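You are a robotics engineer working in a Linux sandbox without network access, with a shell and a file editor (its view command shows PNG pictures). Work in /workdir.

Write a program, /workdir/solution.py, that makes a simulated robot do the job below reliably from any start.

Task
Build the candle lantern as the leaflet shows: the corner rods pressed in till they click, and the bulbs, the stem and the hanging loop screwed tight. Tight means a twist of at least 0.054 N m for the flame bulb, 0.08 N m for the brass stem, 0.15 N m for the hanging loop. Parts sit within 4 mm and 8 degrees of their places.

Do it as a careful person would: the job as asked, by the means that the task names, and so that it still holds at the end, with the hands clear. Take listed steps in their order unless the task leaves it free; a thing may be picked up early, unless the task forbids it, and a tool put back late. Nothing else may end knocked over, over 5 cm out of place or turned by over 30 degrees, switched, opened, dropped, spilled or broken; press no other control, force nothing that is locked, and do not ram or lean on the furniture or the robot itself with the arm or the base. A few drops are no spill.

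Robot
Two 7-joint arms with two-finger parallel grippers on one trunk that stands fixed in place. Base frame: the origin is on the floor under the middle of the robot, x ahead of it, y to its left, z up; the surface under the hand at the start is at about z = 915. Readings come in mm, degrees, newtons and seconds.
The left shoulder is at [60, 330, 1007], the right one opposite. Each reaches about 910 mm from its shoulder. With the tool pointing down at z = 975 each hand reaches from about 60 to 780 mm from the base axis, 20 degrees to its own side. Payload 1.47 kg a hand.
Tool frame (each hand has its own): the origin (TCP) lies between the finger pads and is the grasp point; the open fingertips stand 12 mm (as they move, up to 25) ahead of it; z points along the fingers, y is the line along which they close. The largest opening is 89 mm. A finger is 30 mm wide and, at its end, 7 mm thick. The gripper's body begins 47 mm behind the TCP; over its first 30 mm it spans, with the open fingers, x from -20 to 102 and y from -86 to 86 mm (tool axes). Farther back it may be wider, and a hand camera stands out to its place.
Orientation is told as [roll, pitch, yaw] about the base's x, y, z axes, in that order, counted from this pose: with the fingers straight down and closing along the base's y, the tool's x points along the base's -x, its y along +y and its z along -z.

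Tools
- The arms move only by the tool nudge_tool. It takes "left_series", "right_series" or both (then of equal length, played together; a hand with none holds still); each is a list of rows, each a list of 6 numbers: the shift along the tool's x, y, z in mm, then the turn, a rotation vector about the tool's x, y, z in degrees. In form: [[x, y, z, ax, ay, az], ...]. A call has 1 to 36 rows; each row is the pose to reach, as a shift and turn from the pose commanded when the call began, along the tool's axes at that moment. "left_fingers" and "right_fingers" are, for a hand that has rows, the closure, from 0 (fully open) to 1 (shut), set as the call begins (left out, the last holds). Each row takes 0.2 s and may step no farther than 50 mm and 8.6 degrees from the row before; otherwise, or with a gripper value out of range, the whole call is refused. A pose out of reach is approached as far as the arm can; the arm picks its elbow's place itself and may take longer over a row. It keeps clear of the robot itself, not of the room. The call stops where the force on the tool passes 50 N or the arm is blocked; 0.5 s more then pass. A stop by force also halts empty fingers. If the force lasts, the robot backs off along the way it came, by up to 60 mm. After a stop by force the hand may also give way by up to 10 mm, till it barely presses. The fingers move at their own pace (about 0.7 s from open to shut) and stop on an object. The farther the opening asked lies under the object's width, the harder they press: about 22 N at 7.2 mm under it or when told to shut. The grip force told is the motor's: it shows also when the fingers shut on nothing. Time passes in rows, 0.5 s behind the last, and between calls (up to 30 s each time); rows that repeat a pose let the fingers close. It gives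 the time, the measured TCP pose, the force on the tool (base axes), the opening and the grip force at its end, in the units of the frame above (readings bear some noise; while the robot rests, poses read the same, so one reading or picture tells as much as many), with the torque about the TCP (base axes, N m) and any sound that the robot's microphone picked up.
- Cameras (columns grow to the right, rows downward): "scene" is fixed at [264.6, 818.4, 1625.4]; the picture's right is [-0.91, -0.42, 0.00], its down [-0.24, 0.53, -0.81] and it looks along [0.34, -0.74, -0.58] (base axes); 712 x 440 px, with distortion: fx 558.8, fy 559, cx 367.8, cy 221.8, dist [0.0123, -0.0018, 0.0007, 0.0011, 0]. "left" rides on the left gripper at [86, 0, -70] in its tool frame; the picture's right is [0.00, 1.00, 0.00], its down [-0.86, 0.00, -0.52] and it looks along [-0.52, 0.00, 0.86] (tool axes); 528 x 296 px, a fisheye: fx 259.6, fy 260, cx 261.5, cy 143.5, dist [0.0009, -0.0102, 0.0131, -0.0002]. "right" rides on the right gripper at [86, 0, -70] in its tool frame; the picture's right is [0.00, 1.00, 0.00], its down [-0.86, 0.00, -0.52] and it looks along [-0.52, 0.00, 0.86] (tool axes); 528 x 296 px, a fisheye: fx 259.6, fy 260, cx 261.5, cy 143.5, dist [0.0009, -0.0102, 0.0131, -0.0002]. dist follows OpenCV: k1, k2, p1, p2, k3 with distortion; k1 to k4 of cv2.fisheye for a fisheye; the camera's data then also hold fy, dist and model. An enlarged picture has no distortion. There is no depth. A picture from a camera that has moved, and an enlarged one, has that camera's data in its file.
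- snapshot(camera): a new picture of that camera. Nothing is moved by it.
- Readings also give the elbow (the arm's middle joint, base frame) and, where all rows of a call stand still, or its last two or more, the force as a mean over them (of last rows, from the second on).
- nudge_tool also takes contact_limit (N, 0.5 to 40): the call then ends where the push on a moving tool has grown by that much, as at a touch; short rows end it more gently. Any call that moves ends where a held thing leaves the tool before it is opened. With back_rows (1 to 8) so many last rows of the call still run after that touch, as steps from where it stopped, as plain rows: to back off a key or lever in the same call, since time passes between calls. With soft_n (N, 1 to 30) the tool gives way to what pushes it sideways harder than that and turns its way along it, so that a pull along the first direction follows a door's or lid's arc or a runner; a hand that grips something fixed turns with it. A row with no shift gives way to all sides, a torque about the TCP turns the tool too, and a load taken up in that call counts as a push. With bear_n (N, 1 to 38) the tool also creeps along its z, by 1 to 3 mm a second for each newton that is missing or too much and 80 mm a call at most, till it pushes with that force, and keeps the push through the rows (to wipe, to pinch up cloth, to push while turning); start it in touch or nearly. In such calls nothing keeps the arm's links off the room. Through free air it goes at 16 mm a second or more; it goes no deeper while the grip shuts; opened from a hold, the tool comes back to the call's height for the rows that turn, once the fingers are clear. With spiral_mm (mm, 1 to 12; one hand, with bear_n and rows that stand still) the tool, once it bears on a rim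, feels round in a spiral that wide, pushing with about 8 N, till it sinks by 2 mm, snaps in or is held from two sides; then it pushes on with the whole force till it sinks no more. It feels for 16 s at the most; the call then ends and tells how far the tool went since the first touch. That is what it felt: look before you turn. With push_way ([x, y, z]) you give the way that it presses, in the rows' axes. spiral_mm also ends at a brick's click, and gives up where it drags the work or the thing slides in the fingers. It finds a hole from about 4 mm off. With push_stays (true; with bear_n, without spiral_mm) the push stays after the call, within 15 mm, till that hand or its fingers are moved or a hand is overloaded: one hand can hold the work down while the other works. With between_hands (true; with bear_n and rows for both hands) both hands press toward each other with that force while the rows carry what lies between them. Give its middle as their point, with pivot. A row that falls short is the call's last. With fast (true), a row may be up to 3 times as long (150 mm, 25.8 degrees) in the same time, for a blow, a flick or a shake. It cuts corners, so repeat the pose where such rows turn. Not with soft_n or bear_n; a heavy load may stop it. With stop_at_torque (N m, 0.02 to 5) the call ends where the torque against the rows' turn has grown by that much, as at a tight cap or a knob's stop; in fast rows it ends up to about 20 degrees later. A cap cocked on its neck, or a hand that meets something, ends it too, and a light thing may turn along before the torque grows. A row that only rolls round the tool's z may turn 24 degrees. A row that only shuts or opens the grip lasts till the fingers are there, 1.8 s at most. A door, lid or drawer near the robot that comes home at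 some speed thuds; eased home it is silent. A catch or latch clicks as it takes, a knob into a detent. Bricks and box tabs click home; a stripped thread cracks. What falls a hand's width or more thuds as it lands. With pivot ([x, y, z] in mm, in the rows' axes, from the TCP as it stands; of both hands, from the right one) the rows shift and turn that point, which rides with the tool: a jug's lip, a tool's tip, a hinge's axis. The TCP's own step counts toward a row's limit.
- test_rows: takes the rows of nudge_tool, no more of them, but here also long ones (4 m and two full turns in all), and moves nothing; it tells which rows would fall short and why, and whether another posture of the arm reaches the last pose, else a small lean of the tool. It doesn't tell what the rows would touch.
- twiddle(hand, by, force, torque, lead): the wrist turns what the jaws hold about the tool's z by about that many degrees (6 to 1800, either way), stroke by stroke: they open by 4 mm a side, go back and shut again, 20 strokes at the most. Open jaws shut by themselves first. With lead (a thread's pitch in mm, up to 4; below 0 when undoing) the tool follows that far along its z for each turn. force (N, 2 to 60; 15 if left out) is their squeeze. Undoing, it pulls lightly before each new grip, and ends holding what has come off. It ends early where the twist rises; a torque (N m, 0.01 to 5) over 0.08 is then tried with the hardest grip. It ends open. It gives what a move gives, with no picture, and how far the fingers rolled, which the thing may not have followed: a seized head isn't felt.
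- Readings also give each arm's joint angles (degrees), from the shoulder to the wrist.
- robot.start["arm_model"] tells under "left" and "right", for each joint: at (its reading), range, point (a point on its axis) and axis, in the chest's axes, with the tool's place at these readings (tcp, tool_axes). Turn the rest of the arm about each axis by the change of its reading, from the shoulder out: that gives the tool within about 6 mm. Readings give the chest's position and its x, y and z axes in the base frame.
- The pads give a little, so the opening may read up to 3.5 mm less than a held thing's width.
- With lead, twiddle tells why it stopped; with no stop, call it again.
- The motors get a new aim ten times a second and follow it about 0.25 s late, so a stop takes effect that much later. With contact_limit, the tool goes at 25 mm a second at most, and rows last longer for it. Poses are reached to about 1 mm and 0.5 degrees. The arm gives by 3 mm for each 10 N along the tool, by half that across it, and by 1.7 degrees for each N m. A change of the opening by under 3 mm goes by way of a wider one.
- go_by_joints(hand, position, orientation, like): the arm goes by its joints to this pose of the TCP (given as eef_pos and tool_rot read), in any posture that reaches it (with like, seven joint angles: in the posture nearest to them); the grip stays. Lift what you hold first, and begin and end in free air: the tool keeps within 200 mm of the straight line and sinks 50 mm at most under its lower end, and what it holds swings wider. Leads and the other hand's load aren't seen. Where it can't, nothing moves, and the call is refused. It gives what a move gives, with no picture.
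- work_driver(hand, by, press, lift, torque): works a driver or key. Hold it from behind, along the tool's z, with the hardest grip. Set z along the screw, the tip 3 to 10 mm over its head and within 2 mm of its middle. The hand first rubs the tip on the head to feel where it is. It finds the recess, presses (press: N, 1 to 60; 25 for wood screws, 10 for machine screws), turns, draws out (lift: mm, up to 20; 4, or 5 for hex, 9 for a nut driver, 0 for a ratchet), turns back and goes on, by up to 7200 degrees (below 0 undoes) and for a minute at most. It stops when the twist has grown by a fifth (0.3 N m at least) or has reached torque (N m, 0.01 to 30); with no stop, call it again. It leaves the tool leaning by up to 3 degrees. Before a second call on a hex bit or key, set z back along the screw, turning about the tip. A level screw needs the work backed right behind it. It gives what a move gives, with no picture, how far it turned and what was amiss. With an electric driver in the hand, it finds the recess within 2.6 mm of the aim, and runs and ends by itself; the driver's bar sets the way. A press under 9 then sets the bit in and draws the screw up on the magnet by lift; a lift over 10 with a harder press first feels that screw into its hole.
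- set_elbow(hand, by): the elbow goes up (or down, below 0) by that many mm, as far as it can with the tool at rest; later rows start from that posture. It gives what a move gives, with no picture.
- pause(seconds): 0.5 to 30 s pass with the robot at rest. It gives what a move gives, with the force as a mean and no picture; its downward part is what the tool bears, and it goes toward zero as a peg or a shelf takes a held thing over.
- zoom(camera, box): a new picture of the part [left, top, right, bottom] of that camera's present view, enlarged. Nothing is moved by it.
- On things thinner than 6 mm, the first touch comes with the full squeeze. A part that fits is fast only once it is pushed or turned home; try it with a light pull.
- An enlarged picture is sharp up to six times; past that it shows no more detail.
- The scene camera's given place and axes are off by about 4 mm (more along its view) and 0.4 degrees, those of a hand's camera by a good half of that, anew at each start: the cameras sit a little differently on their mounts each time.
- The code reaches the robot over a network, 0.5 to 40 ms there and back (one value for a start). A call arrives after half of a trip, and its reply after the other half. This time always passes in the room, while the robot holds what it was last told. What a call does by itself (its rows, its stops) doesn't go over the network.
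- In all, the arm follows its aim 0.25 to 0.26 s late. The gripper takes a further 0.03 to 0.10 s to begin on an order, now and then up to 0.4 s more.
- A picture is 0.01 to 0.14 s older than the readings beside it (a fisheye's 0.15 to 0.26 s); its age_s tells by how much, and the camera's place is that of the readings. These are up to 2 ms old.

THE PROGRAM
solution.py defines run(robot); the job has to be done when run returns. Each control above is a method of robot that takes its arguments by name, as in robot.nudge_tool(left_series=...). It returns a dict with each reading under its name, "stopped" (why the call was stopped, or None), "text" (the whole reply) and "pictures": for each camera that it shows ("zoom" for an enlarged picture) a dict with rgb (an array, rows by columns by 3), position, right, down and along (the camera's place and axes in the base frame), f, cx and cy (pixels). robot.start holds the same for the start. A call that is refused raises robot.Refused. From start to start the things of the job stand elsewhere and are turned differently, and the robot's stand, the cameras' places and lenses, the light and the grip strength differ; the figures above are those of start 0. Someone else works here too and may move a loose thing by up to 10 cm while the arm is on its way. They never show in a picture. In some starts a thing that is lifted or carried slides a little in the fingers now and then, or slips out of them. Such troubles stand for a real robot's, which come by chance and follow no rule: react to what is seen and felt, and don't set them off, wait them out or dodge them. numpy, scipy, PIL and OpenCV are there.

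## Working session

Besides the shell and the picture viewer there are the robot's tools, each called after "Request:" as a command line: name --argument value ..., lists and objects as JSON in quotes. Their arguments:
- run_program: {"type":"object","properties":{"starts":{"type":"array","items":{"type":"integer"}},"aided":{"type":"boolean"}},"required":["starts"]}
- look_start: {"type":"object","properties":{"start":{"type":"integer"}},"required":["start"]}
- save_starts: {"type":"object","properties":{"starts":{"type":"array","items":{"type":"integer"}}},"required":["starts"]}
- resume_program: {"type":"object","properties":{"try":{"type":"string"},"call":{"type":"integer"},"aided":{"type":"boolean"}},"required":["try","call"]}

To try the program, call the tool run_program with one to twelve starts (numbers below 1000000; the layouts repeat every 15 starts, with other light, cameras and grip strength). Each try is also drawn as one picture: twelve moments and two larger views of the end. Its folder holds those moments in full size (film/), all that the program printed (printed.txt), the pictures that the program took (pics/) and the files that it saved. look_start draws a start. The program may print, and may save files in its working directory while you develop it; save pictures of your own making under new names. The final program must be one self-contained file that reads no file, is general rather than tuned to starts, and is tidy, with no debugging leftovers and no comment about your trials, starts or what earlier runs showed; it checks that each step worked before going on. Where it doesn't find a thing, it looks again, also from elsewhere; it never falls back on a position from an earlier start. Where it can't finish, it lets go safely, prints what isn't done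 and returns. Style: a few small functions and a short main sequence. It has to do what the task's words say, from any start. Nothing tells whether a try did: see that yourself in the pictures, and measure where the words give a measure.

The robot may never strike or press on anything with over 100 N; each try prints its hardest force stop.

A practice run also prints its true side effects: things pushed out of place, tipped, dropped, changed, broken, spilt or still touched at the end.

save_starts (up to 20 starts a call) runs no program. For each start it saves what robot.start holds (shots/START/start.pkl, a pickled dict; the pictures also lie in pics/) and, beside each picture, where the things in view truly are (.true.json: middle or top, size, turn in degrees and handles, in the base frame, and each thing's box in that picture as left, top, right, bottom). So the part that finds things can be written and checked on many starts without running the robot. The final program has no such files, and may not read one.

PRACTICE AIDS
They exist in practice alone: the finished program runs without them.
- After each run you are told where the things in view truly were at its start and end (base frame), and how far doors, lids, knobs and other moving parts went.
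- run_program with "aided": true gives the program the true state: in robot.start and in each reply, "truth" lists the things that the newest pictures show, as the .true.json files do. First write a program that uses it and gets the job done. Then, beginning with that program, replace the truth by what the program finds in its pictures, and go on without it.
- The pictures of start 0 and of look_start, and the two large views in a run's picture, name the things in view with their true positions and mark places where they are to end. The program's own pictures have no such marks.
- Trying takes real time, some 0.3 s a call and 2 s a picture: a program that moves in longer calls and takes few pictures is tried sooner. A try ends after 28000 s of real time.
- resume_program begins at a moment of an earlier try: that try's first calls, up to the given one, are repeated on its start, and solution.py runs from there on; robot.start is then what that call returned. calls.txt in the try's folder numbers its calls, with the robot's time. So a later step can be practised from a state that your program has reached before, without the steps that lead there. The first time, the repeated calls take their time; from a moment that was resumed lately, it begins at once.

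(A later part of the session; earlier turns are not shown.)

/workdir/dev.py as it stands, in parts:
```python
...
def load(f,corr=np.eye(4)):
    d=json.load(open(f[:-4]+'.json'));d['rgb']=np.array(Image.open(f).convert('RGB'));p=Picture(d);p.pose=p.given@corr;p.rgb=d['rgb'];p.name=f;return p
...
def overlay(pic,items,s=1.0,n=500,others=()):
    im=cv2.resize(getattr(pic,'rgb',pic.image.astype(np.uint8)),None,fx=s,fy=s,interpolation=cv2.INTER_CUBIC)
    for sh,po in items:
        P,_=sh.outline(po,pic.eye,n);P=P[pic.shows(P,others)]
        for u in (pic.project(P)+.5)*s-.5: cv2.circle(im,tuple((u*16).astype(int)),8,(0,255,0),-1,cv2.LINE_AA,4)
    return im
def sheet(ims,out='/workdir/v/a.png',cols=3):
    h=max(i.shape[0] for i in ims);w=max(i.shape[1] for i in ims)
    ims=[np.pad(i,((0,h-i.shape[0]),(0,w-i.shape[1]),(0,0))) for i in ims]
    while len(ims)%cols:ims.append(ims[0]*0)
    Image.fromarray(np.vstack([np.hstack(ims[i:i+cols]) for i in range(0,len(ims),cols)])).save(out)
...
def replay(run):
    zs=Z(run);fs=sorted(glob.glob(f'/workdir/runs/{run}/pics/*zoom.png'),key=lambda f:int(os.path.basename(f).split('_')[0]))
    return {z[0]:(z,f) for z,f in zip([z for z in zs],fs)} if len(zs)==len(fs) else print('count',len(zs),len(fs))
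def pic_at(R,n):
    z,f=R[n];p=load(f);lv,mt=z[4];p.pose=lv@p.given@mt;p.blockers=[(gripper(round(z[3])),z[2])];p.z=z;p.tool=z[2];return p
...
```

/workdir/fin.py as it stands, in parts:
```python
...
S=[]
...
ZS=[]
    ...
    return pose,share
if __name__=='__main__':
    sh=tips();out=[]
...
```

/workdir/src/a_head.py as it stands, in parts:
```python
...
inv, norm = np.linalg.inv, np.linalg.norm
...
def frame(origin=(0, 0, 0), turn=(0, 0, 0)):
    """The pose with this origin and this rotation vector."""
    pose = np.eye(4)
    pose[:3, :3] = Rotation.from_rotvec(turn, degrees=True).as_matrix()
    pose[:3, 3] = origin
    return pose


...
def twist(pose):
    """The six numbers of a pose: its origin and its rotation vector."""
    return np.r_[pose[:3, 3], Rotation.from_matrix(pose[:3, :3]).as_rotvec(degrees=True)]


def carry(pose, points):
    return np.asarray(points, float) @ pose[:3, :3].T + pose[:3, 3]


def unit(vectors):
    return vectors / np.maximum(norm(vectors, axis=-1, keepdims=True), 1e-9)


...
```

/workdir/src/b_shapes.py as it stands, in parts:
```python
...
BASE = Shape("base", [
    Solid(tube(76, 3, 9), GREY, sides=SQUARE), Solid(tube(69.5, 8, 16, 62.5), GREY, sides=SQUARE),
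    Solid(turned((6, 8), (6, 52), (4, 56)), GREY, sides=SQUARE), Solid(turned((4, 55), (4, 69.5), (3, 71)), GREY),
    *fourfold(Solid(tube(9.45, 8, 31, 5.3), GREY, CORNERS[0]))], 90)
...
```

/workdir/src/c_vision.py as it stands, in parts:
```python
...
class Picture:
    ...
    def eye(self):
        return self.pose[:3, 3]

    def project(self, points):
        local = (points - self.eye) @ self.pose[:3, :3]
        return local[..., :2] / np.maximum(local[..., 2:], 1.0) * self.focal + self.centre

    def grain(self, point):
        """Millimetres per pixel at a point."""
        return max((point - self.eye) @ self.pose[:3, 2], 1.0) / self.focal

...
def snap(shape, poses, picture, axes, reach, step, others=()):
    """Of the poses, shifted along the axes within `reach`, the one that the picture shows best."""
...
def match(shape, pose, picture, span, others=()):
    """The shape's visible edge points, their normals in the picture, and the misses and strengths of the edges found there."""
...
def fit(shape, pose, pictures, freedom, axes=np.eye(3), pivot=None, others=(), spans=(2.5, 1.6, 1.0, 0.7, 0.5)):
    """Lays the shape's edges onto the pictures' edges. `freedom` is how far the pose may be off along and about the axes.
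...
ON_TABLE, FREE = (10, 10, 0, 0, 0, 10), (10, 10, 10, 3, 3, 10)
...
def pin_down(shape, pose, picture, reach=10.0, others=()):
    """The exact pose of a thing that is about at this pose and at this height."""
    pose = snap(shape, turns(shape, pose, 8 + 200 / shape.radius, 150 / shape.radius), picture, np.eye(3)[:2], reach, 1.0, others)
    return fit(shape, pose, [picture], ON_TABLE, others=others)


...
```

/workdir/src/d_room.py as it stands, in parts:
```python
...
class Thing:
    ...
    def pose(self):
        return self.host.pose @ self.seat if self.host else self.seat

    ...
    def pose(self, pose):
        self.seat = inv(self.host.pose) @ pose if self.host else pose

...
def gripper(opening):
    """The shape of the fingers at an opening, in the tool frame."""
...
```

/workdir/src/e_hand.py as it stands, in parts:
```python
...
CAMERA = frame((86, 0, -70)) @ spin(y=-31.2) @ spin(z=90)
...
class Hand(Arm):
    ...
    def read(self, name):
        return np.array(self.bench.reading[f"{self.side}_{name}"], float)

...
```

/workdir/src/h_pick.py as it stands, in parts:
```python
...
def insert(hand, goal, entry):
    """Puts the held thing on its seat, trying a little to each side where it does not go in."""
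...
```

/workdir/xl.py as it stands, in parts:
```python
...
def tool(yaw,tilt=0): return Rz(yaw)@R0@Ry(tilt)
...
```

View /workdir/v/a.png

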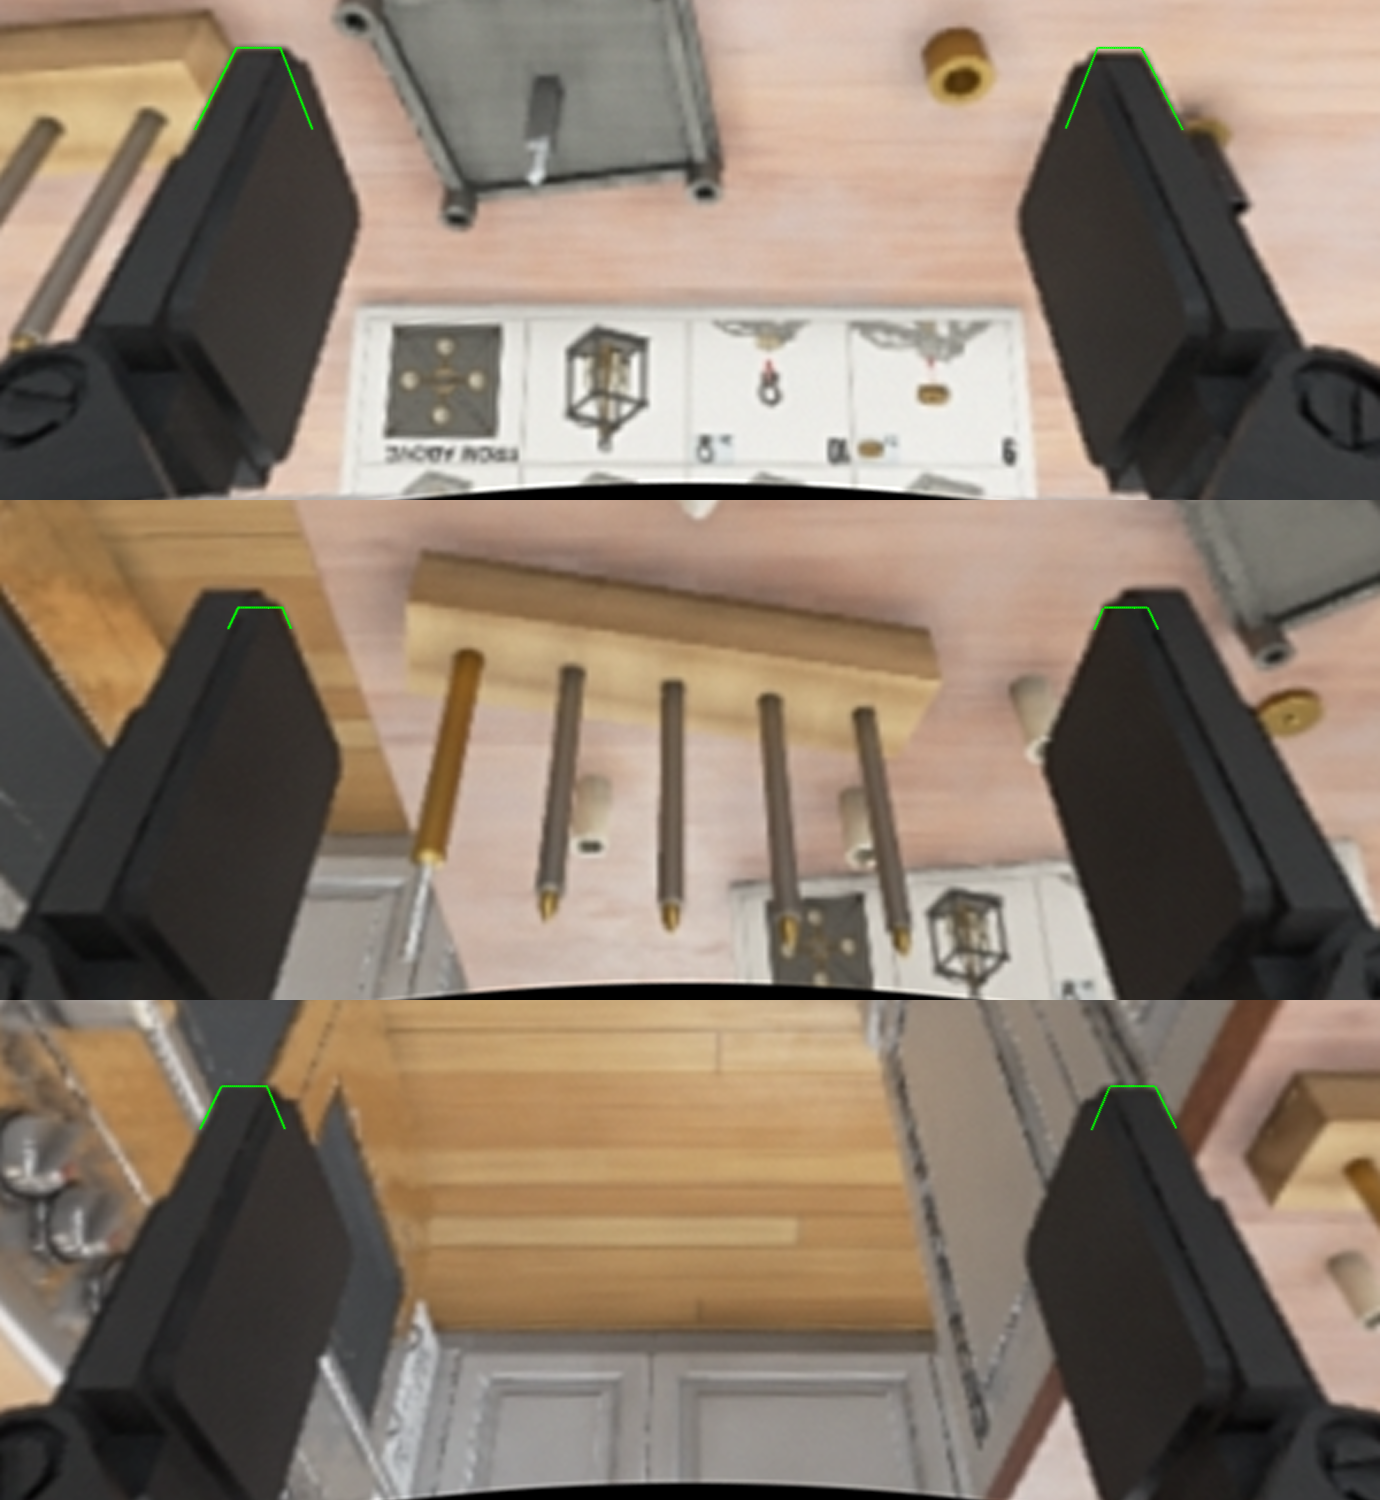

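```bash
cd /workdir && cat > fin2.py <<'E'
from dev import *
import fin
from fin import S,ZS
class Lines:
    def __init__(s,lines):
        s.lines=np.array(lines,float);s.middle=np.zeros(3);s.radius=30
    def outline(s,pose,eye,count):
        n=count//len(s.lines)
        P=np.linspace(s.lines[:,0],s.lines[:,1],n,axis=1).reshape(-1,3)
        return carry(pose,P),np.repeat(unit(s.lines[:,1]-s.lines[:,0]),n,0)@pose[:3,:3].T
def tips(y1=51.5,tip=11.8,zt=11,a=14.2,y0=44.5,b=15.3):
    L=np.array([[(b,y1,tip-9),(b,y1,tip-1)],[(b,y0+3,tip),(b,y1-1,tip)],[(a-3,y0,zt),(3-a,y0,zt)],[(-a,y0,zt-3),(-a,y0,zt-24)]])
    return Lines([*L,*(L*(1,-1,1))])
def solve(sh,p,rot=.01,pose=None):
    if pose is None: pose=snap(sh,[p.tool],p,p.tool[:3,:3].T,5,.7)
    return fit(sh,pose,[p],(3,3,3,rot,rot,rot),p.tool[:3,:3],p.tool[:3,3],spans=(1.6,1,.7,.5))
A=S+[p for p in ZS if p.tool is not None]
def res(sh,p,po):
    P,n,m,st=match(sh,po,p,1.0);k=len(P)//8
    if len(P)%8 or k==0: return np.full(8,np.nan)
    return np.median((m*[p.grain(q) for q in P]).reshape(8,k),1)
if __name__=='__main__':
    par=dict(y1=51.5,tip=11.8,zt=11,a=14.2)
    sh=tips(**par)
    R=[solve(sh,p) for p in A]
    out=np.array([np.r_[twist(inv(p.tool)@po)[:3],s] for p,(po,s) in zip(A,R)])
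    print(out[:70].mean(0),out[:70].std(0),out[70:].mean(0));print(out[:8],out[70:])
    r=np.array([res(sh,p,po) for p,(po,s) in zip(A,R)]);print(np.nanmedian(r,0),np.nanstd(r,0))
    sheet([overlay(p,[(sh,solve(sh,p)[0])],2.3,300)[300:800] for p in (S[0],S[5],S[9])],cols=1)
E
time python3 fin2.py
```

```text
[ 0.53 -0.08 -0.47  0.68] [1.72 1.25 2.49 0.09] [ 0.27 -0.26 -0.37  0.66]
[[-0.34 -0.19  4.21  0.65]
 [ 3.02 -1.43 -2.13  0.74]
 [ 2.52 -3.34 -3.97  0.58]
 [-0.34 -0.42  0.09  0.8 ]
 [ 1.42  0.49  0.46  0.84]
 [ 1.91  0.41 -5.27  0.61]
 [-0.41 -0.25  0.48  0.75]
 [ 0.49 -0.27  0.37  0.72]] [[-0.65  0.17  4.32  0.55]
 [ 2.32 -3.1  -3.85  0.59]
 [ 1.16  0.66  0.41  0.72]
 [-1.19 -0.07  0.22  0.61]
 [-0.03 -1.16  0.13  0.72]
 [-0.77 -1.51 -1.23  0.69]
 [ 0.19 -0.59 -1.33  0.63]
 [-1.66 -0.48  2.26  0.63]
 [ 1.99 -0.17 -4.78  0.7 ]
 [ 0.17  0.49  0.72  0.75]
 [ 0.17  2.19  0.59  0.59]
 [ 1.6   0.49 -1.92  0.7 ]]
[ 0.45  0.02  0.37  0.01 -0.51 -0.09 -0.29  0.01] [0.3  0.16 0.3  0.14 0.26 0.21 0.22 0.1 ]
real	0m9.986s
user	0m8.532s
sys	0m1.148s
```

View /workdir/v/a.png

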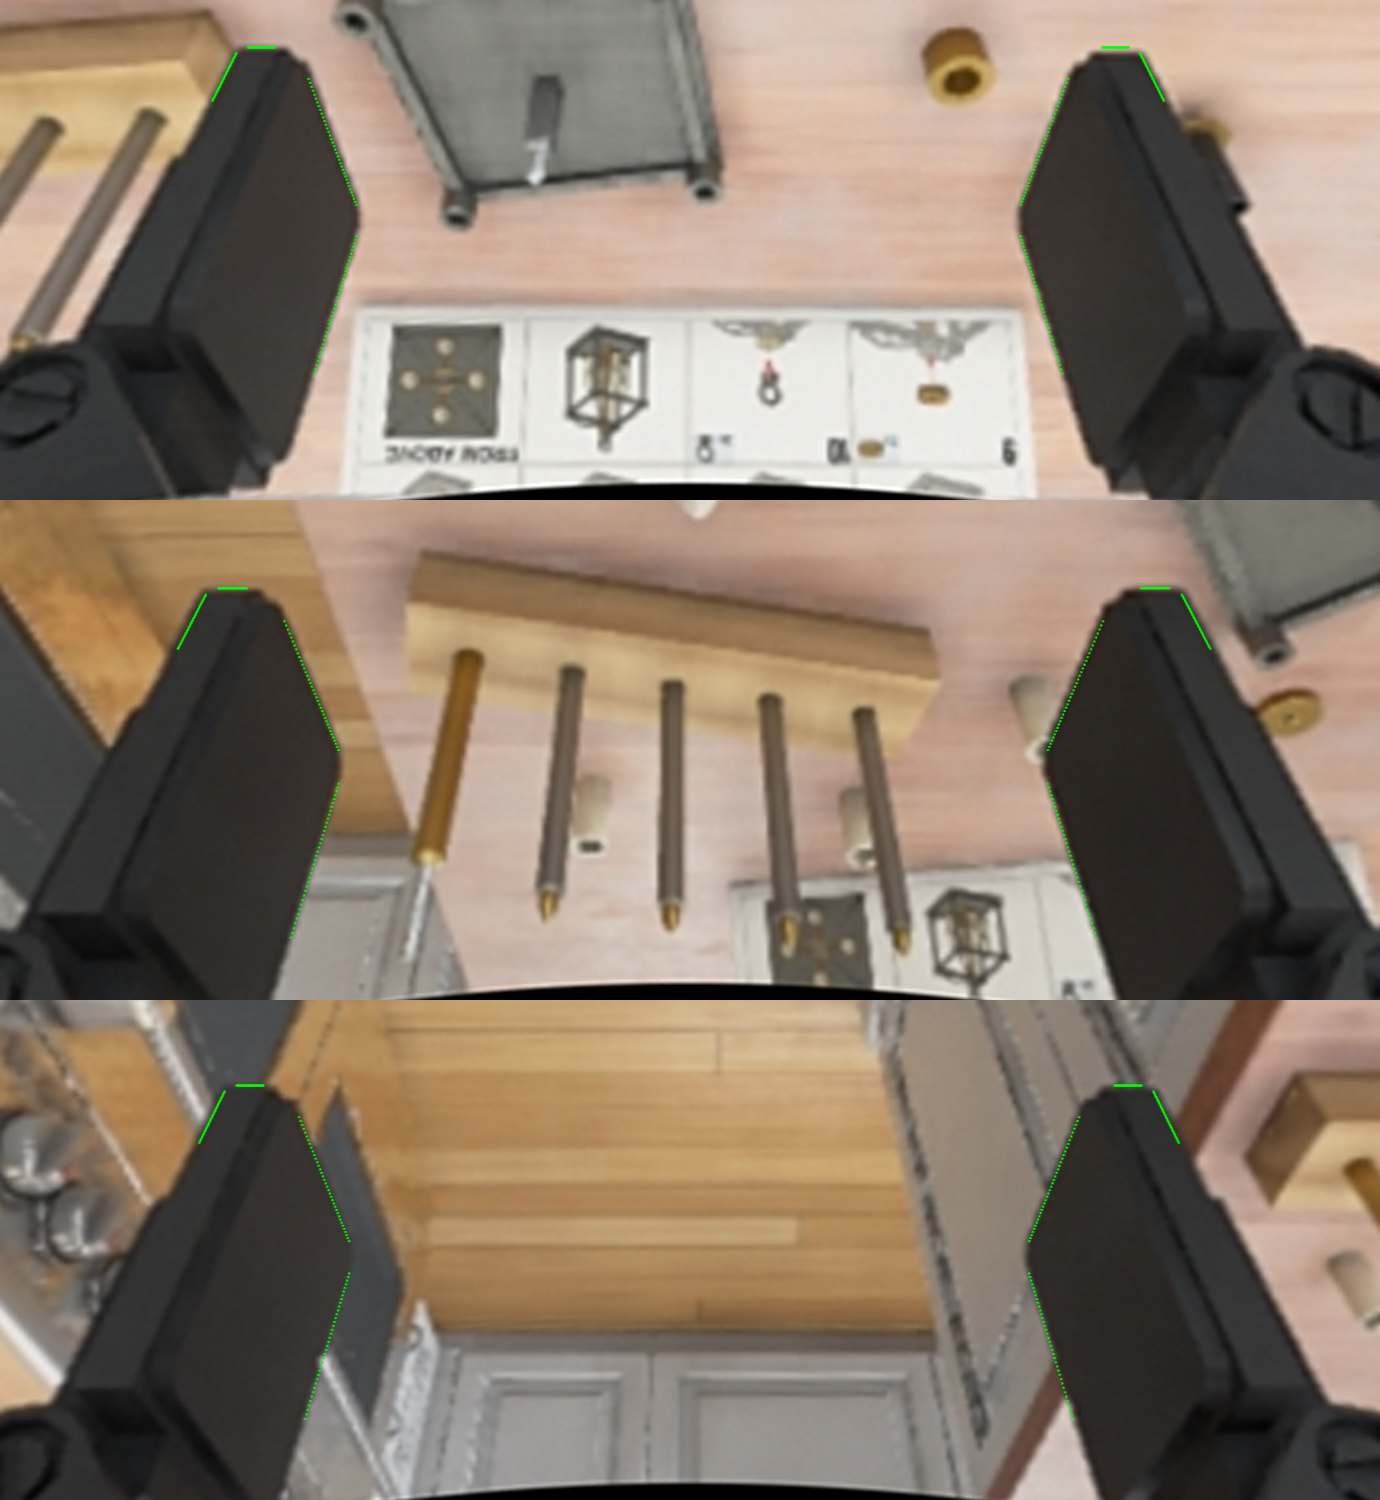

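```bash
cd /workdir && cat > fin3.py <<'E'
from fin2 import *
def stats(v,R=None,rot=.15):
    sh=tips(*v,y0=44.45,b=15)
    R=[solve(sh,p,rot,None if R is None else R[i][0]) for i,p in enumerate(A)]
    out=np.array([np.r_[twist(inv(p.tool)@po),s] for p,(po,s) in zip(A,R)])
    r=np.array([res(sh,p,po) for p,(po,s) in zip(A,R)]);r=np.nanmedian(r,0)
    return out,r,R
v=np.array([51,12,11.3,14.2]);out,r,R=stats(v)
for it in range(3):
    f=lambda out,r:np.r_[(r[:4]*[1,1,1,1]+r[4:]*[-1,-1,-1,-1])/2/.03,out[:70,[0,2]].mean(0)/[.2,.3]]
    out,r,R=stats(v,R);f0=f(out,r);print(v,r,out[:70].mean(0),out[:70].std(0),out[70:,6].mean())
    J=np.array([(f(*stats(v+.2*e,R)[:2])-f0)/.2 for e in np.eye(4)]).T
    v=v-np.linalg.lstsq(J,f0,rcond=None)[0]
out,r,R=stats(v);print(v,r,out[:70].mean(0),out[:70].std(0),out[70:,6].mean(),out[:,6].min())
print(np.c_[out[[0,2,4,6],:3],out[70:74,:3]]);print(out[70:])
cam=out[:70,:3]@CAMERA[:3,:3];print(cam.std(0),abs(cam).max(0))
E
time python3 fin3.py
```

```text
[51.  12.  11.3 14.2] [ 0.05  0.03  0.07 -0.09 -1.04 -0.04 -0.06  0.09] [ 0.46 -0.11 -0.31  0.03 -0.   -0.02  0.77] [1.86 1.26 2.46 0.1  0.03 0.12 0.07] 0.7314105083545049
[51.33 12.57 11.48 13.48] [ 0.03  0.01  0.02 -0.   -1.04 -0.01 -0.01 -0.  ] [-0.03 -0.11 -0.37  0.05  0.   -0.01  0.77] [1.86 1.25 2.47 0.11 0.04 0.12 0.07] 0.7298954377571741
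[50.98 12.46 11.3  13.36] [ 0.1   0.01  0.01  0.01  0.2   0.    0.   -0.01] [-0.09 -0.11 -0.18  0.06  0.   -0.01  0.74] [1.89 1.25 2.47 0.12 0.05 0.13 0.04] 0.7303708990414938
[51.22 12.16 11.1  13.46] [ 0.02  0.    0.03  0.01 -0.27 -0.01 -0.   -0.01] [-0.02 -0.11  0.01  0.04  0.01 -0.02  0.76] [1.86 1.25 2.47 0.09 0.01 0.1  0.06] 0.7250320663054785 0.5722957253456116
[[-1.03 -0.05  4.58 -1.23  0.28  4.66]
 [ 1.95 -3.35 -3.38  1.74 -3.13 -3.3 ]
 [ 1.47  0.61  0.37  0.97  0.71  0.52]
 [-1.48 -0.29  0.38 -1.77  0.01  0.41]]
[[-1.23  0.28  4.66 -0.13 -0.01  0.13  0.75]
 [ 1.74 -3.13 -3.3   0.02 -0.01 -0.02  0.71]
 [ 0.97  0.71  0.52 -0.01  0.    0.05  0.72]
 [-1.77  0.01  0.41 -0.13  0.    0.18  0.75]
 [-0.94 -1.15  1.14  0.01 -0.01  0.02  0.73]
 [-1.24 -1.58 -0.91  0.06 -0.01 -0.07  0.75]
 [-0.47 -0.67 -0.69  0.1   0.   -0.06  0.75]
 [-0.97  0.06  1.22  0.09 -0.   -0.11  0.63]
 [ 1.61 -0.12 -4.63 -0.06  0.02  0.06  0.68]
 [-0.23  0.52  1.05 -0.02 -0.01  0.01  0.75]
 [-0.37  2.15  0.73  0.09  0.02 -0.13  0.72]
 [ 1.11  0.5  -1.49 -0.01 -0.01  0.02  0.75]]
[1.25 1.51 2.7 ] [3.92 3.4  7.53]
real	0m20.248s
user	0m18.359s
sys	0m1.209s
```

```bash
cd /workdir && cat > /tmp/t.py <<'E'
import sys;sys.path.insert(0,'/workdir')
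from fin2 import *
sh=tips(51.2,12.16,11.1,13.46,y0=44.45,b=15)
R=[solve(sh,p,.15) for p in A]
r=np.array([res(sh,p,po) for p,(po,s) in zip(A,R)])
print(np.sort(r[:,4]));print(np.sort(r[:,0]))
sheet([np.hstack([overlay(p,[(sh,po)],7,300)[k*7-80:k*7+330,c*7-200:c*7+200] for c in cs]) for p,(po,s) in list(zip(A,R))[70:73] for k in [int(p.project(carry(po,(15,48,12)))[1])] for cs in [[int(p.project(carry(po,(15,y,12)))[0]) for y in(-48,48)]]],cols=1)
E
python3 /tmp/t.py
```

```text
[-1.29 -1.28 -1.25 -1.2  -1.2  -1.18 -1.18 -1.16 -1.15 -1.14 -1.14 -1.14 -1.12 -1.12 -1.12 -1.11 -1.11 -1.11 -1.11 -1.11 -1.11 -1.1  -1.1  -1.1  -1.09 -1.09 -1.09 -1.09
 -1.08 -1.07 -1.07 -1.05 -1.03 -1.03 -0.82 -0.6  -0.32 -0.31 -0.3  -0.3  -0.29 -0.28 -0.27 -0.27 -0.25 -0.24 -0.22 -0.21 -0.11 -0.1  -0.08 -0.08 -0.08 -0.05 -0.04 -0.03
 -0.01 -0.    0.    0.05  0.22  0.22  0.28  0.47  0.47  0.47  0.47  0.48  0.52  0.53  0.64  0.65  0.71  0.74  0.79  0.83  0.85  0.86  0.88  0.89  0.92  0.96]
[-1.09 -1.04 -0.94 -0.91 -0.89 -0.88 -0.87 -0.84 -0.82 -0.82 -0.81 -0.68 -0.65 -0.62 -0.58 -0.57 -0.57 -0.53 -0.5  -0.47 -0.46 -0.46 -0.45 -0.36 -0.25 -0.25 -0.22 -0.2
 -0.18 -0.16 -0.12 -0.09 -0.06 -0.02 -0.02 -0.01 -0.01 -0.01 -0.    0.01  0.01  0.01  0.02  0.03  0.03  0.03  0.03  0.05  0.06  0.07  0.08  0.08  0.09  0.09  0.16  0.21
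  0.21  0.21  0.22  0.22  0.22  0.23  0.23  0.23  0.23  0.24  0.25  0.25  0.26  0.29  0.29  0.29  0.29  0.32  0.45  0.46  0.47  0.97  1.02  1.23  1.26  1.32]
```

View /workdir/v/a.png

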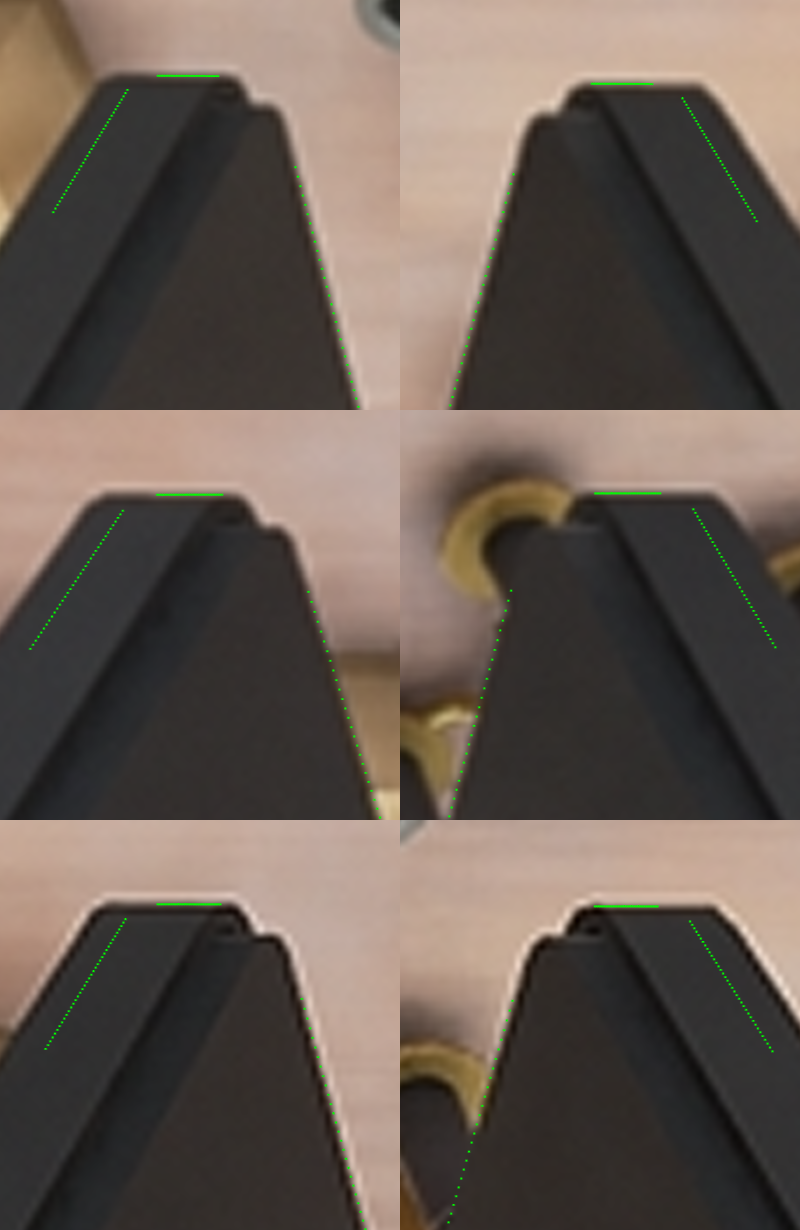

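```bash
cd /workdir && sed -i 's/v=np.array(\[51,12,11.3,14.2\])/v=np.array([52.7,12.1,11.1,13.5])/' fin3.py && sed -i 's/(b,y1-1,tip)/(b,y1-1.2,tip)/' fin2.py && time python3 fin3.py
```

```text
[52.7 12.1 11.1 13.5] [ 0.02  0.01  0.01  0.01 -0.    0.    0.01 -0.01] [-0.1  -0.11  0.03  0.05 -0.   -0.01  0.98] [1.75 1.26 2.49 0.11 0.06 0.12 0.02] 0.972446416815122
[52.64 12.02 11.14 13.63] [ 0.01  0.01  0.01 -0.    0.01  0.01  0.01 -0.  ] [-0.   -0.1  -0.01  0.06 -0.01  0.    0.98] [1.74 1.26 2.48 0.11 0.08 0.12 0.02] 0.9751993169387182
[52.63 12.   11.14 13.64] [ 0.01  0.01  0.01 -0.    0.01  0.    0.01 -0.  ] [ 0.   -0.1  -0.    0.06 -0.02  0.01  0.98] [1.74 1.26 2.48 0.12 0.11 0.13 0.02] 0.9750802516937256
[52.63 12.   11.14 13.64] [ 0.01  0.    0.01 -0.    0.    0.    0.01 -0.  ] [ 0.   -0.11 -0.    0.03 -0.01 -0.01  0.98] [1.74 1.26 2.48 0.1  0.03 0.1  0.02] 0.9751604398091634 0.8856875896453857
[[-0.97 -0.05  4.64 -1.06  0.28  4.63]
 [ 2.13 -3.34 -3.42  2.01 -3.13 -3.4 ]
 [ 1.53  0.62  0.4   1.3   0.75  0.34]
 [-1.28 -0.27  0.33 -1.51  0.04  0.32]]
[[-1.06  0.28  4.63 -0.13 -0.01  0.14  1.  ]
 [ 2.01 -3.13 -3.4   0.01  0.02 -0.01  0.96]
 [ 1.3   0.75  0.34 -0.01  0.04  0.03  0.96]
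 [-1.51  0.04  0.32 -0.12  0.04  0.18  1.  ]
 [-0.83 -1.13  1.16  0.02 -0.04  0.03  0.99]
 [-1.07 -1.59 -0.94  0.06 -0.01 -0.07  1.  ]
 [-0.29 -0.66 -0.74  0.1   0.01 -0.05  1.  ]
 [-2.06 -0.6   2.61  0.13  0.   -0.12  0.94]
 [ 1.85 -0.12 -4.72 -0.07  0.04  0.06  0.89]
 [-0.01  0.55  0.98 -0.01  0.01  0.01  1.  ]
 [-0.2   2.19  0.65  0.09  0.02 -0.1   0.98]
 [ 1.31  0.51 -1.55 -0.01 -0.    0.02  1.  ]]
[1.26 1.44 2.67] [3.95 3.01 6.91]
real	0m23.507s
user	0m20.887s
sys	0m1.210s
```

```bash
cd /workdir && cat > /tmp/t.py <<'E'
import sys;sys.path.insert(0,'/workdir')
from fin2 import *
sh=tips(52.63,12,11.14,13.64,y0=44.45,b=15)
for n in range(45,53):
    run=f'020_start{n}';R=replay(run);ks=sorted(R)
    L=open(f'runs/{run}/log.txt').read().split('\n')
    for l in [l for l in L if ' mount ' in l][:2]:
        c=int(l.split()[0]);side=l.split()[3];five=[k for k in ks if k<=c][-5:]
        pics=[pic_at(R,k) for k in five];ms=[]
        for p in pics:
            tool=inv(p.z[4][0])@p.tool;p.pose=p.given.copy();p.pose[:3,3]=(tool@CAMERA)[:3,3];p.blockers=[];p.tool=tool;p.nom=p.pose.copy()
        # fingers from survey pictures
        for k in [k for k in ks if R[k][0][1]==side][:6]:
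            p=pic_at(R,k);p.tool=inv(p.z[4][0])@p.tool;p.pose=p.given.copy();p.pose[:3,3]=(p.tool@CAMERA)[:3,3];p.blockers=[]
            po,s=solve(sh,p,.15);ms.append(np.r_[twist(inv(p.tool)@po),s,twist(inv(p.tool@CAMERA)@p.pose)[3:]])
        ms=np.array(ms);m=np.median(ms,0)
        print(n,side,l.split(side)[1][:60],'\n   fingers',m,ms.std(0)[:3])
        D=frame(m[:3],m[3:6]);b0=[t for t in pics[0].z[7] if t[0]=='base'][0][1]
        for p in pics:
            p.pose=p.tool@inv(D)@inv(p.tool)@p.nom;p.blockers=[(gripper(89),p.tool)]
            po,s=fit(BASE,pin_down(BASE,b0,p,14)[0],[p],FREE)
            print('      ',twist(inv(b0)@po),round(s,2))
E
python3 /tmp/t.py 2>&1 | head -120
```

```text
45 right  [0.02 1.33 0.12 0.42 0.17 -0.09] <597.4,50.6,-0.9 y9.6 l0.2 
   fingers [-0.21 -0.24 -1.52  0.06  0.01 -0.05  0.99  0.    0.01  0.01] [0.08 0.08 0.1 ]
       [ 1.   -2.26 -2.54 -0.13  0.38 -0.89] 0.67
       [ 1.87 -2.2  -1.05  0.13  0.51 -0.79] 0.77
       [ 2.16 -1.87 -1.4   0.2   0.38 -0.77] 0.76
       [ 1.64 -1.04 -2.21  0.68  0.43 -0.66] 0.79
       [ 2.17 -2.65 -2.02  0.29 -0.1  -0.77] 0.83
45 left  [3.86 1.47 -2.14 0.09 -0.46 0.44] <600.5,51.4,0.9 y8.8 l0.3 
   fingers [-0.87 -1.21  1.34  0.   -0.    0.02  0.99  0.09  0.01  0.  ] [0.07 0.08 0.06]
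       [ 2.69  0.21 -0.18  0.06 -0.25 -0.21] 0.75
       [ 2.75  0.66 -1.94  0.81  0.39 -0.19] 0.77
       [ 4.74  0.5  -0.65 -0.22 -0.15 -0.05] 0.73
       [ 1.99 -0.78 -2.3   0.5   0.05 -0.18] 0.7
       [ 2.43 -1.19 -1.14  0.23 -0.26 -0.25] 0.7
46 right  [2.01 3.76 -6.13 0.45 -0.51 0.67] <616.8,58.8,1.8 y-8.3 l0. 
   fingers [-1.53 -0.36  3.32 -0.    0.03 -0.05  0.99  0.02  0.01  0.  ] [0.11 0.1  0.15]
       [ 1.68  1.95  0.68  0.52 -0.14  1.57] 0.86
       [ 2.82  0.81 -2.76  0.02  0.25  1.49] 0.74
       [ 2.63  1.49 -0.96  0.28 -0.28  1.67] 0.75
       [ 2.87  0.66 -1.26  0.42  0.29  1.5 ] 0.79
       [ 2.25 -0.13 -0.88  0.05  0.18  1.55] 0.83
46 left  [2.51 0.31 -0.68 0.38 -0.17 0.18] <616.2,57.1,-0.0 y-7.8 l0 
   fingers [-1.16 -1.73 -0.88  0.06  0.01 -0.06  0.98  0.1  -0.03 -0.02] [0.09 0.07 0.11]
       [-0.05 -0.72  0.61 -0.46 -0.31  0.69] 0.84
       [-0.24 -1.53 -0.21 -0.02  0.13  0.66] 0.78
       [-0.38 -0.96 -0.77 -0.01  0.27  0.72] 0.78
       [-1.27 -0.2  -1.89  0.6   0.32  0.67] 0.73
       [-0.57 -1.13 -1.27  0.56 -0.3   0.63] 0.8
47 right  [0.56 3 2.15 0.41 -0.37 0.3] <519.0,129.3,1.1 y35.9 l0.1> 0 
   fingers [ 2.17  0.72 -3.63  0.04  0.03 -0.06  0.99  0.05  0.02 -0.02] [0.03 0.05 0.04]
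       [ 1.98  1.31 -1.34 -0.1  -0.01 -1.52] 0.81
       [ 2.72  0.54 -1.79  0.21  0.31 -1.59] 0.83
       [ 2.89  1.2  -1.01  0.01  0.18 -1.31] 0.86
       [ 2.18  0.47 -0.57  0.1   0.32 -1.47] 0.75
       [ 1.38 -0.14 -1.8   0.05  0.15 -1.47] 0.86
47 left  [0.73 0.85 0.77 0.07 0.09 0.04] <518.6,130.8,-0.8 y36.3 l0. 
   fingers [-0.22 -0.72 -0.59  0.12  0.03 -0.11  1.    0.04  0.01 -0.04] [0.05 0.06 0.02]
       [ 2.22  1.34 -0.61  0.05  0.02  0.01] 0.73
       [ 2.53  1.54 -1.35  0.43 -0.22  0.27] 0.77
       [ 2.15 -0.08 -0.97 -0.06 -0.37  0.32] 0.76
       [ 0.77 -0.33 -1.15  0.14 -0.08  0.15] 0.83
       [-0.25  0.05 -0.37 -0.09  0.01  0.2 ] 0.77
48 right  [1.6 3.89 -1.57 0.64 0.07 0.53] <654.3,-26.2,2.4 y-23.1 l0. 
   fingers [ 0.6  -1.83 -1.93 -0.02  0.01  0.04  1.    0.08  0.06 -0.02] [0.05 0.15 0.06]
       [-0.99 -0.71  0.78  0.15 -0.17  2.03] 0.82
       [-1.22 -1.49 -0.77 -0.54  0.4   2.18] 0.8
       [-1.04 -0.58 -1.73 -0.15  0.45  2.14] 0.74
       [-0.89 -0.15 -1.68  0.4   0.74  2.14] 0.79
       [-0.08 -1.15 -2.09  0.31  0.33  2.11] 0.8
48 left  [-1.58 7.65 -7.61 1.48 0.48 0.61] <653.1,-26.0,3.1 y-23.0 l 
   fingers [-2.03 -0.57  2.72  0.13  0.02 -0.12  1.    0.07 -0.04 -0.02] [0.06 0.12 0.11]
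       [-0.62  0.44 -0.13 -0.34  0.25  0.53] 0.85
       [-1.96 -0.36 -1.9   0.36  0.64  0.5 ] 0.8
       [-0.24 -0.04 -0.95 -0.13  0.29  0.56] 0.79
       [ 0.08  3.87 -1.69  0.54  0.24  0.84] 0.83
       [-0.7  -0.81  0.33  0.06  0.05  0.58] 0.83
49 right  [1.1 4.24 -8.01 0.3 -0.37 1.07] <521.5,115.5,4.7 y-12.8 l0. 
   fingers [-2.07 -0.27  2.01  0.09  0.04 -0.12  1.    0.05  0.02 -0.02] [0.04 0.07 0.05]
       [-1.31 -0.8  -1.77  0.17  0.07 -0.06] 0.83
       [-0.07 -0.19 -1.24 -0.13  0.28 -0.03] 0.76
       [ 0.55 -0.35 -0.29  0.14 -0.36 -0.11] 0.76
       [ 1.38 -0.96 -1.34 -0.13 -0.07  0.03] 0.8
       [ 0.9  -3.42 -3.12 -0.27  0.05 -0.03] 0.82
49 left  [-0.36 -2.56 6.92 -0.49 0.11 -0.63] <523.1,112.9,-2.6 y-11. 
   fingers [ 1.79 -0.05 -4.64 -0.05  0.04  0.05  0.99  0.06  0.04  0.01] [0.05 0.08 0.06]
       [ 1.26  0.11 -0.78  0.   -0.22  0.99] 0.84
       [ 3.14 -0.39 -0.02  0.19 -0.34  0.93] 0.75
       [ 2.54 -1.47 -0.43 -0.18 -0.32  0.96] 0.78
       [ 2.58 -3.24 -0.76 -0.28 -0.25  0.91] 0.7
       [ 0.5  -2.44 -0.84 -0.01 -0.01  0.98] 0.83
50 right  [-0.1 0.7 4.76 -0.16 -0.43 0.42] <527.7,117.7,0.2 y0.7 l0.2 
   fingers [ 3.75  1.09 -3.98  0.    0.02 -0.04  0.99  0.09  0.04  0.04] [0.09 0.11 0.1 ]
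       [ 1.03 -0.25  0.02  0.27 -0.01 -0.68] 0.79
       [ 1.25 -0.48 -1.4  -0.19  0.42 -0.81] 0.73
       [ 1.74 -0.46 -0.25  0.12 -0.15 -0.66] 0.73
       [ 1.95 -2.07 -0.86 -0.11  0.31 -0.68] 0.77
       [ 0.51 -1.27 -0.3   0.03  0.23 -0.62] 0.88
50 left  [-0.32 1.51 1.19 0.37 -0.07 -0.42] <528.8,120.0,-2.5 y1.2 l 
   fingers [ 0.13  0.53  1.15 -0.    0.03  0.01  1.    0.13 -0.03 -0.  ] [0.08 0.09 0.07]
       [ 1.93  1.93  0.43 -0.37 -0.24  0.33] 0.82
       [ 1.13  1.5  -1.17  0.18  0.47  0.17] 0.8
       [ 1.81  1.21 -0.08  0.03  0.33  0.26] 0.81
       [ 1.08  1.91 -0.65  0.49  0.19  0.19] 0.72
       [ 1.69  1.74 -1.05  0.61 -0.22  0.19] 0.83
51 right  [1.61 1.6 -5.13 0.44 -0.78 0.63] <539.5,40.9,2.0 y0.9 l0.1> 
   fingers [-2.63  1.5   1.7   0.11  0.02 -0.13  0.99  0.08  0.04 -0.06] [0.07 0.06 0.07]
       [ 4.74 -1.25 -0.14 -0.04 -0.42 -0.39] 0.62
       [ 4.85 -1.59 -2.2  -0.33  0.46 -0.37] 0.78
       [ 4.58 -0.61 -0.63  0.01 -0.24 -0.2 ] 0.69
       [ 4.57 -2.26 -0.66 -0.15  0.16 -0.28] 0.8
       [ 4.03 -1.93 -1.33  0.16  0.41 -0.25] 0.76
51 left  [-1.83 0.5 -0.22 0.05 -0.12 0.13] <542.8,40.8,-1.1 y1.5 l0. 
   fingers [-0.31  2.18  0.71  0.09  0.03 -0.11  0.99  0.05  0.02 -0.05] [0.05 0.08 0.09]
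       [ 3.    0.22 -0.05 -0.2  -0.42  0.68] 0.84
       [ 2.77 -0.8  -1.49  0.09  0.16  0.56] 0.8
       [ 2.74 -1.51 -0.35 -0.27 -0.02  0.61] 0.79
       [ 2.14 -1.8  -0.15 -0.11 -0.08  0.61] 0.7
       [ 1.77 -0.63 -1.27  0.36 -0.1   0.59] 0.84
52 right  [-0.77 0.41 -4.57 0.05 -0.3 0.26] <621.6,32.1,0.1 y9.6 l0.0 
   fingers [-2.44  1.58  3.74  0.07  0.   -0.13  0.99  0.08  0.09 -0.05] [0.05 0.09 0.07]
       [ 9.34 -0.59 -0.49  0.12 -0.43 -0.11] 0.64
       [ 9.26 -1.36 -1.61 -0.1   0.18 -0.18] 0.76
       [ 9.12 -0.95 -1.13 -0.26  0.19 -0.02] 0.72
       [ 8.9  -2.19 -0.81  0.14  0.25 -0.08] 0.74
       [ 8.08 -1.97 -1.15  0.12  0.09 -0.06] 0.82
52 left  [-0.14 -0.24 3.49 0.06 -0.13 0.03] <623.0,30.2,-2.4 y9.6 l0 
   fingers [ 1.46  0.55 -1.48 -0.    0.03 -0.01  0.99  0.07  0.03 -0.07] [0.06 0.08 0.1 ]
       [ 0.26 -1.35 -0.16 -0.22 -0.26  0.09] 0.82
       [-0.28 -1.31 -1.5   0.23  0.51  0.05] 0.78
       [ 0.83 -1.44 -0.19 -0.19  0.09  0.12] 0.81
       [-0.72 -1.55 -1.6   0.38  0.13  0.04] 0.71
       [ 0.11 -1.17 -0.09  0.17 -0.23  0.08] 0.79
```

```bash
cd /workdir && cat > /tmp/t.py <<'E'
import json,glob,pickle,numpy as np
for n in range(35):
    z=set()
    for f in glob.glob(f'shots/{n}/pics/*.true.json'):
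        d=json.load(open(f));d=d if isinstance(d,list) else d.get('things',d)
        for t in d:
            if t['name'].endswith('base'): z.add(tuple(t['centre']))
    s=pickle.load(open(f'shots/{n}/start.pkl','rb'))
    print(n,z,s['chest position'],s['chest axes'][0],s['left_eef_pos'])
E
python3 /tmp/t.py | head -20; grep -h " host " runs/020_*/log.txt | awk '{print $4,$5}' | sed 's/<[^,]*,[^,]*,//' | sort | awk '{a[$1]+=$2;b[$1]+=$2*$2;n[$1]++} END{for(k in a)print k,a[k]/n[k],sqrt(b[k]/n[k]-(a[k]/n[k])^2)}'
```

```text
0 {(600.0, 50.0, 951.0)} [-0.0, -0.0, 1006.9] [1.0, -0.0004, 0.0] [373.2, 118.5, 1201.5]
1 {(616.0, 58.0, 951.0)} [-0.1, 0.1, 1007.1] [1.0, 0.0, 0.0] [377.6, 103.7, 1222.9]
2 {(519.0, 131.0, 951.0)} [0.0, 0.1, 1006.9] [1.0, 0.0, 0.0] [352.2, 170.9, 1211.8]
3 {(654.0, -26.0, 951.0)} [-0.0, 0.0, 1007.0] [1.0, -0.0004, 0.0] [318.5, 35.0, 1143.9]
4 {(522.0, 114.0, 951.0)} [-0.4, -0.1, 1007.0] [1.0, -0.0004, 0.0] [354.6, 166.0, 1172.1]
5 {(530.0, 119.0, 951.0)} [0.2, 0.1, 1007.1] [1.0, -0.0004, 0.0] [345.6, 183.6, 1215.1]
6 {(542.0, 40.0, 951.0)} [0.0, -0.2, 1007.0] [1.0, -0.0004, 0.0] [358.5, 158.1, 1194.7]
7 {(622.0, 30.0, 951.0)} [0.1, 0.2, 1006.8] [1.0, -0.0004, 0.0] [369.3, 130.4, 1182.1]
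8 {(624.0, 222.0, 951.0)} [-0.1, 0.0, 1007.1] [1.0, -0.0004, 0.0] [313.8, 234.2, 1250.0]
9 {(579.0, -24.0, 951.0)} [0.0, 0.1, 1007.0] [1.0, -0.0004, 0.0] [319.5, 21.6, 1143.7]
10 {(625.0, 37.0, 951.0)} [-0.1, -0.2, 1006.9] [1.0, -0.0004, 0.0] [380.6, 91.3, 1188.0]
11 {(455.0, 135.0, 951.0)} [0.0, 0.1, 1007.0] [1.0, -0.0004, 0.0] [348.5, 178.7, 1196.2]
12 {(514.0, 94.0, 951.0)} [-0.1, -0.1, 1007.0] [1.0, 0.0, 0.0] [391.3, 247.3, 1230.0]
13 {(521.0, 26.0, 951.0)} [-0.0, 0.2, 1006.9] [1.0, -0.0004, 0.0] [387.2, 58.1, 1252.8]
14 {(550.0, 71.0, 951.0)} [-0.1, 0.0, 1007.1] [1.0, -0.0004, 0.0] [378.8, 97.9, 1183.9]
15 {(600.0, 50.0, 951.0)} [0.2, -0.1, 1007.0] [1.0, -0.0004, 0.0] [377.1, 106.3, 1202.5]
16 {(616.0, 57.0, 951.0)} [0.0, -0.0, 1007.1] [1.0, -0.0004, 0.0] [367.8, 134.4, 1211.3]
17 {(519.0, 131.0, 951.0)} [-0.1, 0.0, 1007.0] [1.0, 0.0, 0.0] [365.1, 141.7, 1234.4]
18 {(654.0, -26.0, 951.0)} [-0.0, 0.0, 1007.1] [1.0, 0.0, 0.0] [318.3, 35.7, 1169.6]
19 {(522.0, 114.0, 951.0)} [0.0, -0.1, 1007.0] [1.0, -0.0004, 0.0] [356.4, 162.4, 1184.0]
cross 31.3989 1.052
base -0.119697 1.23573
```

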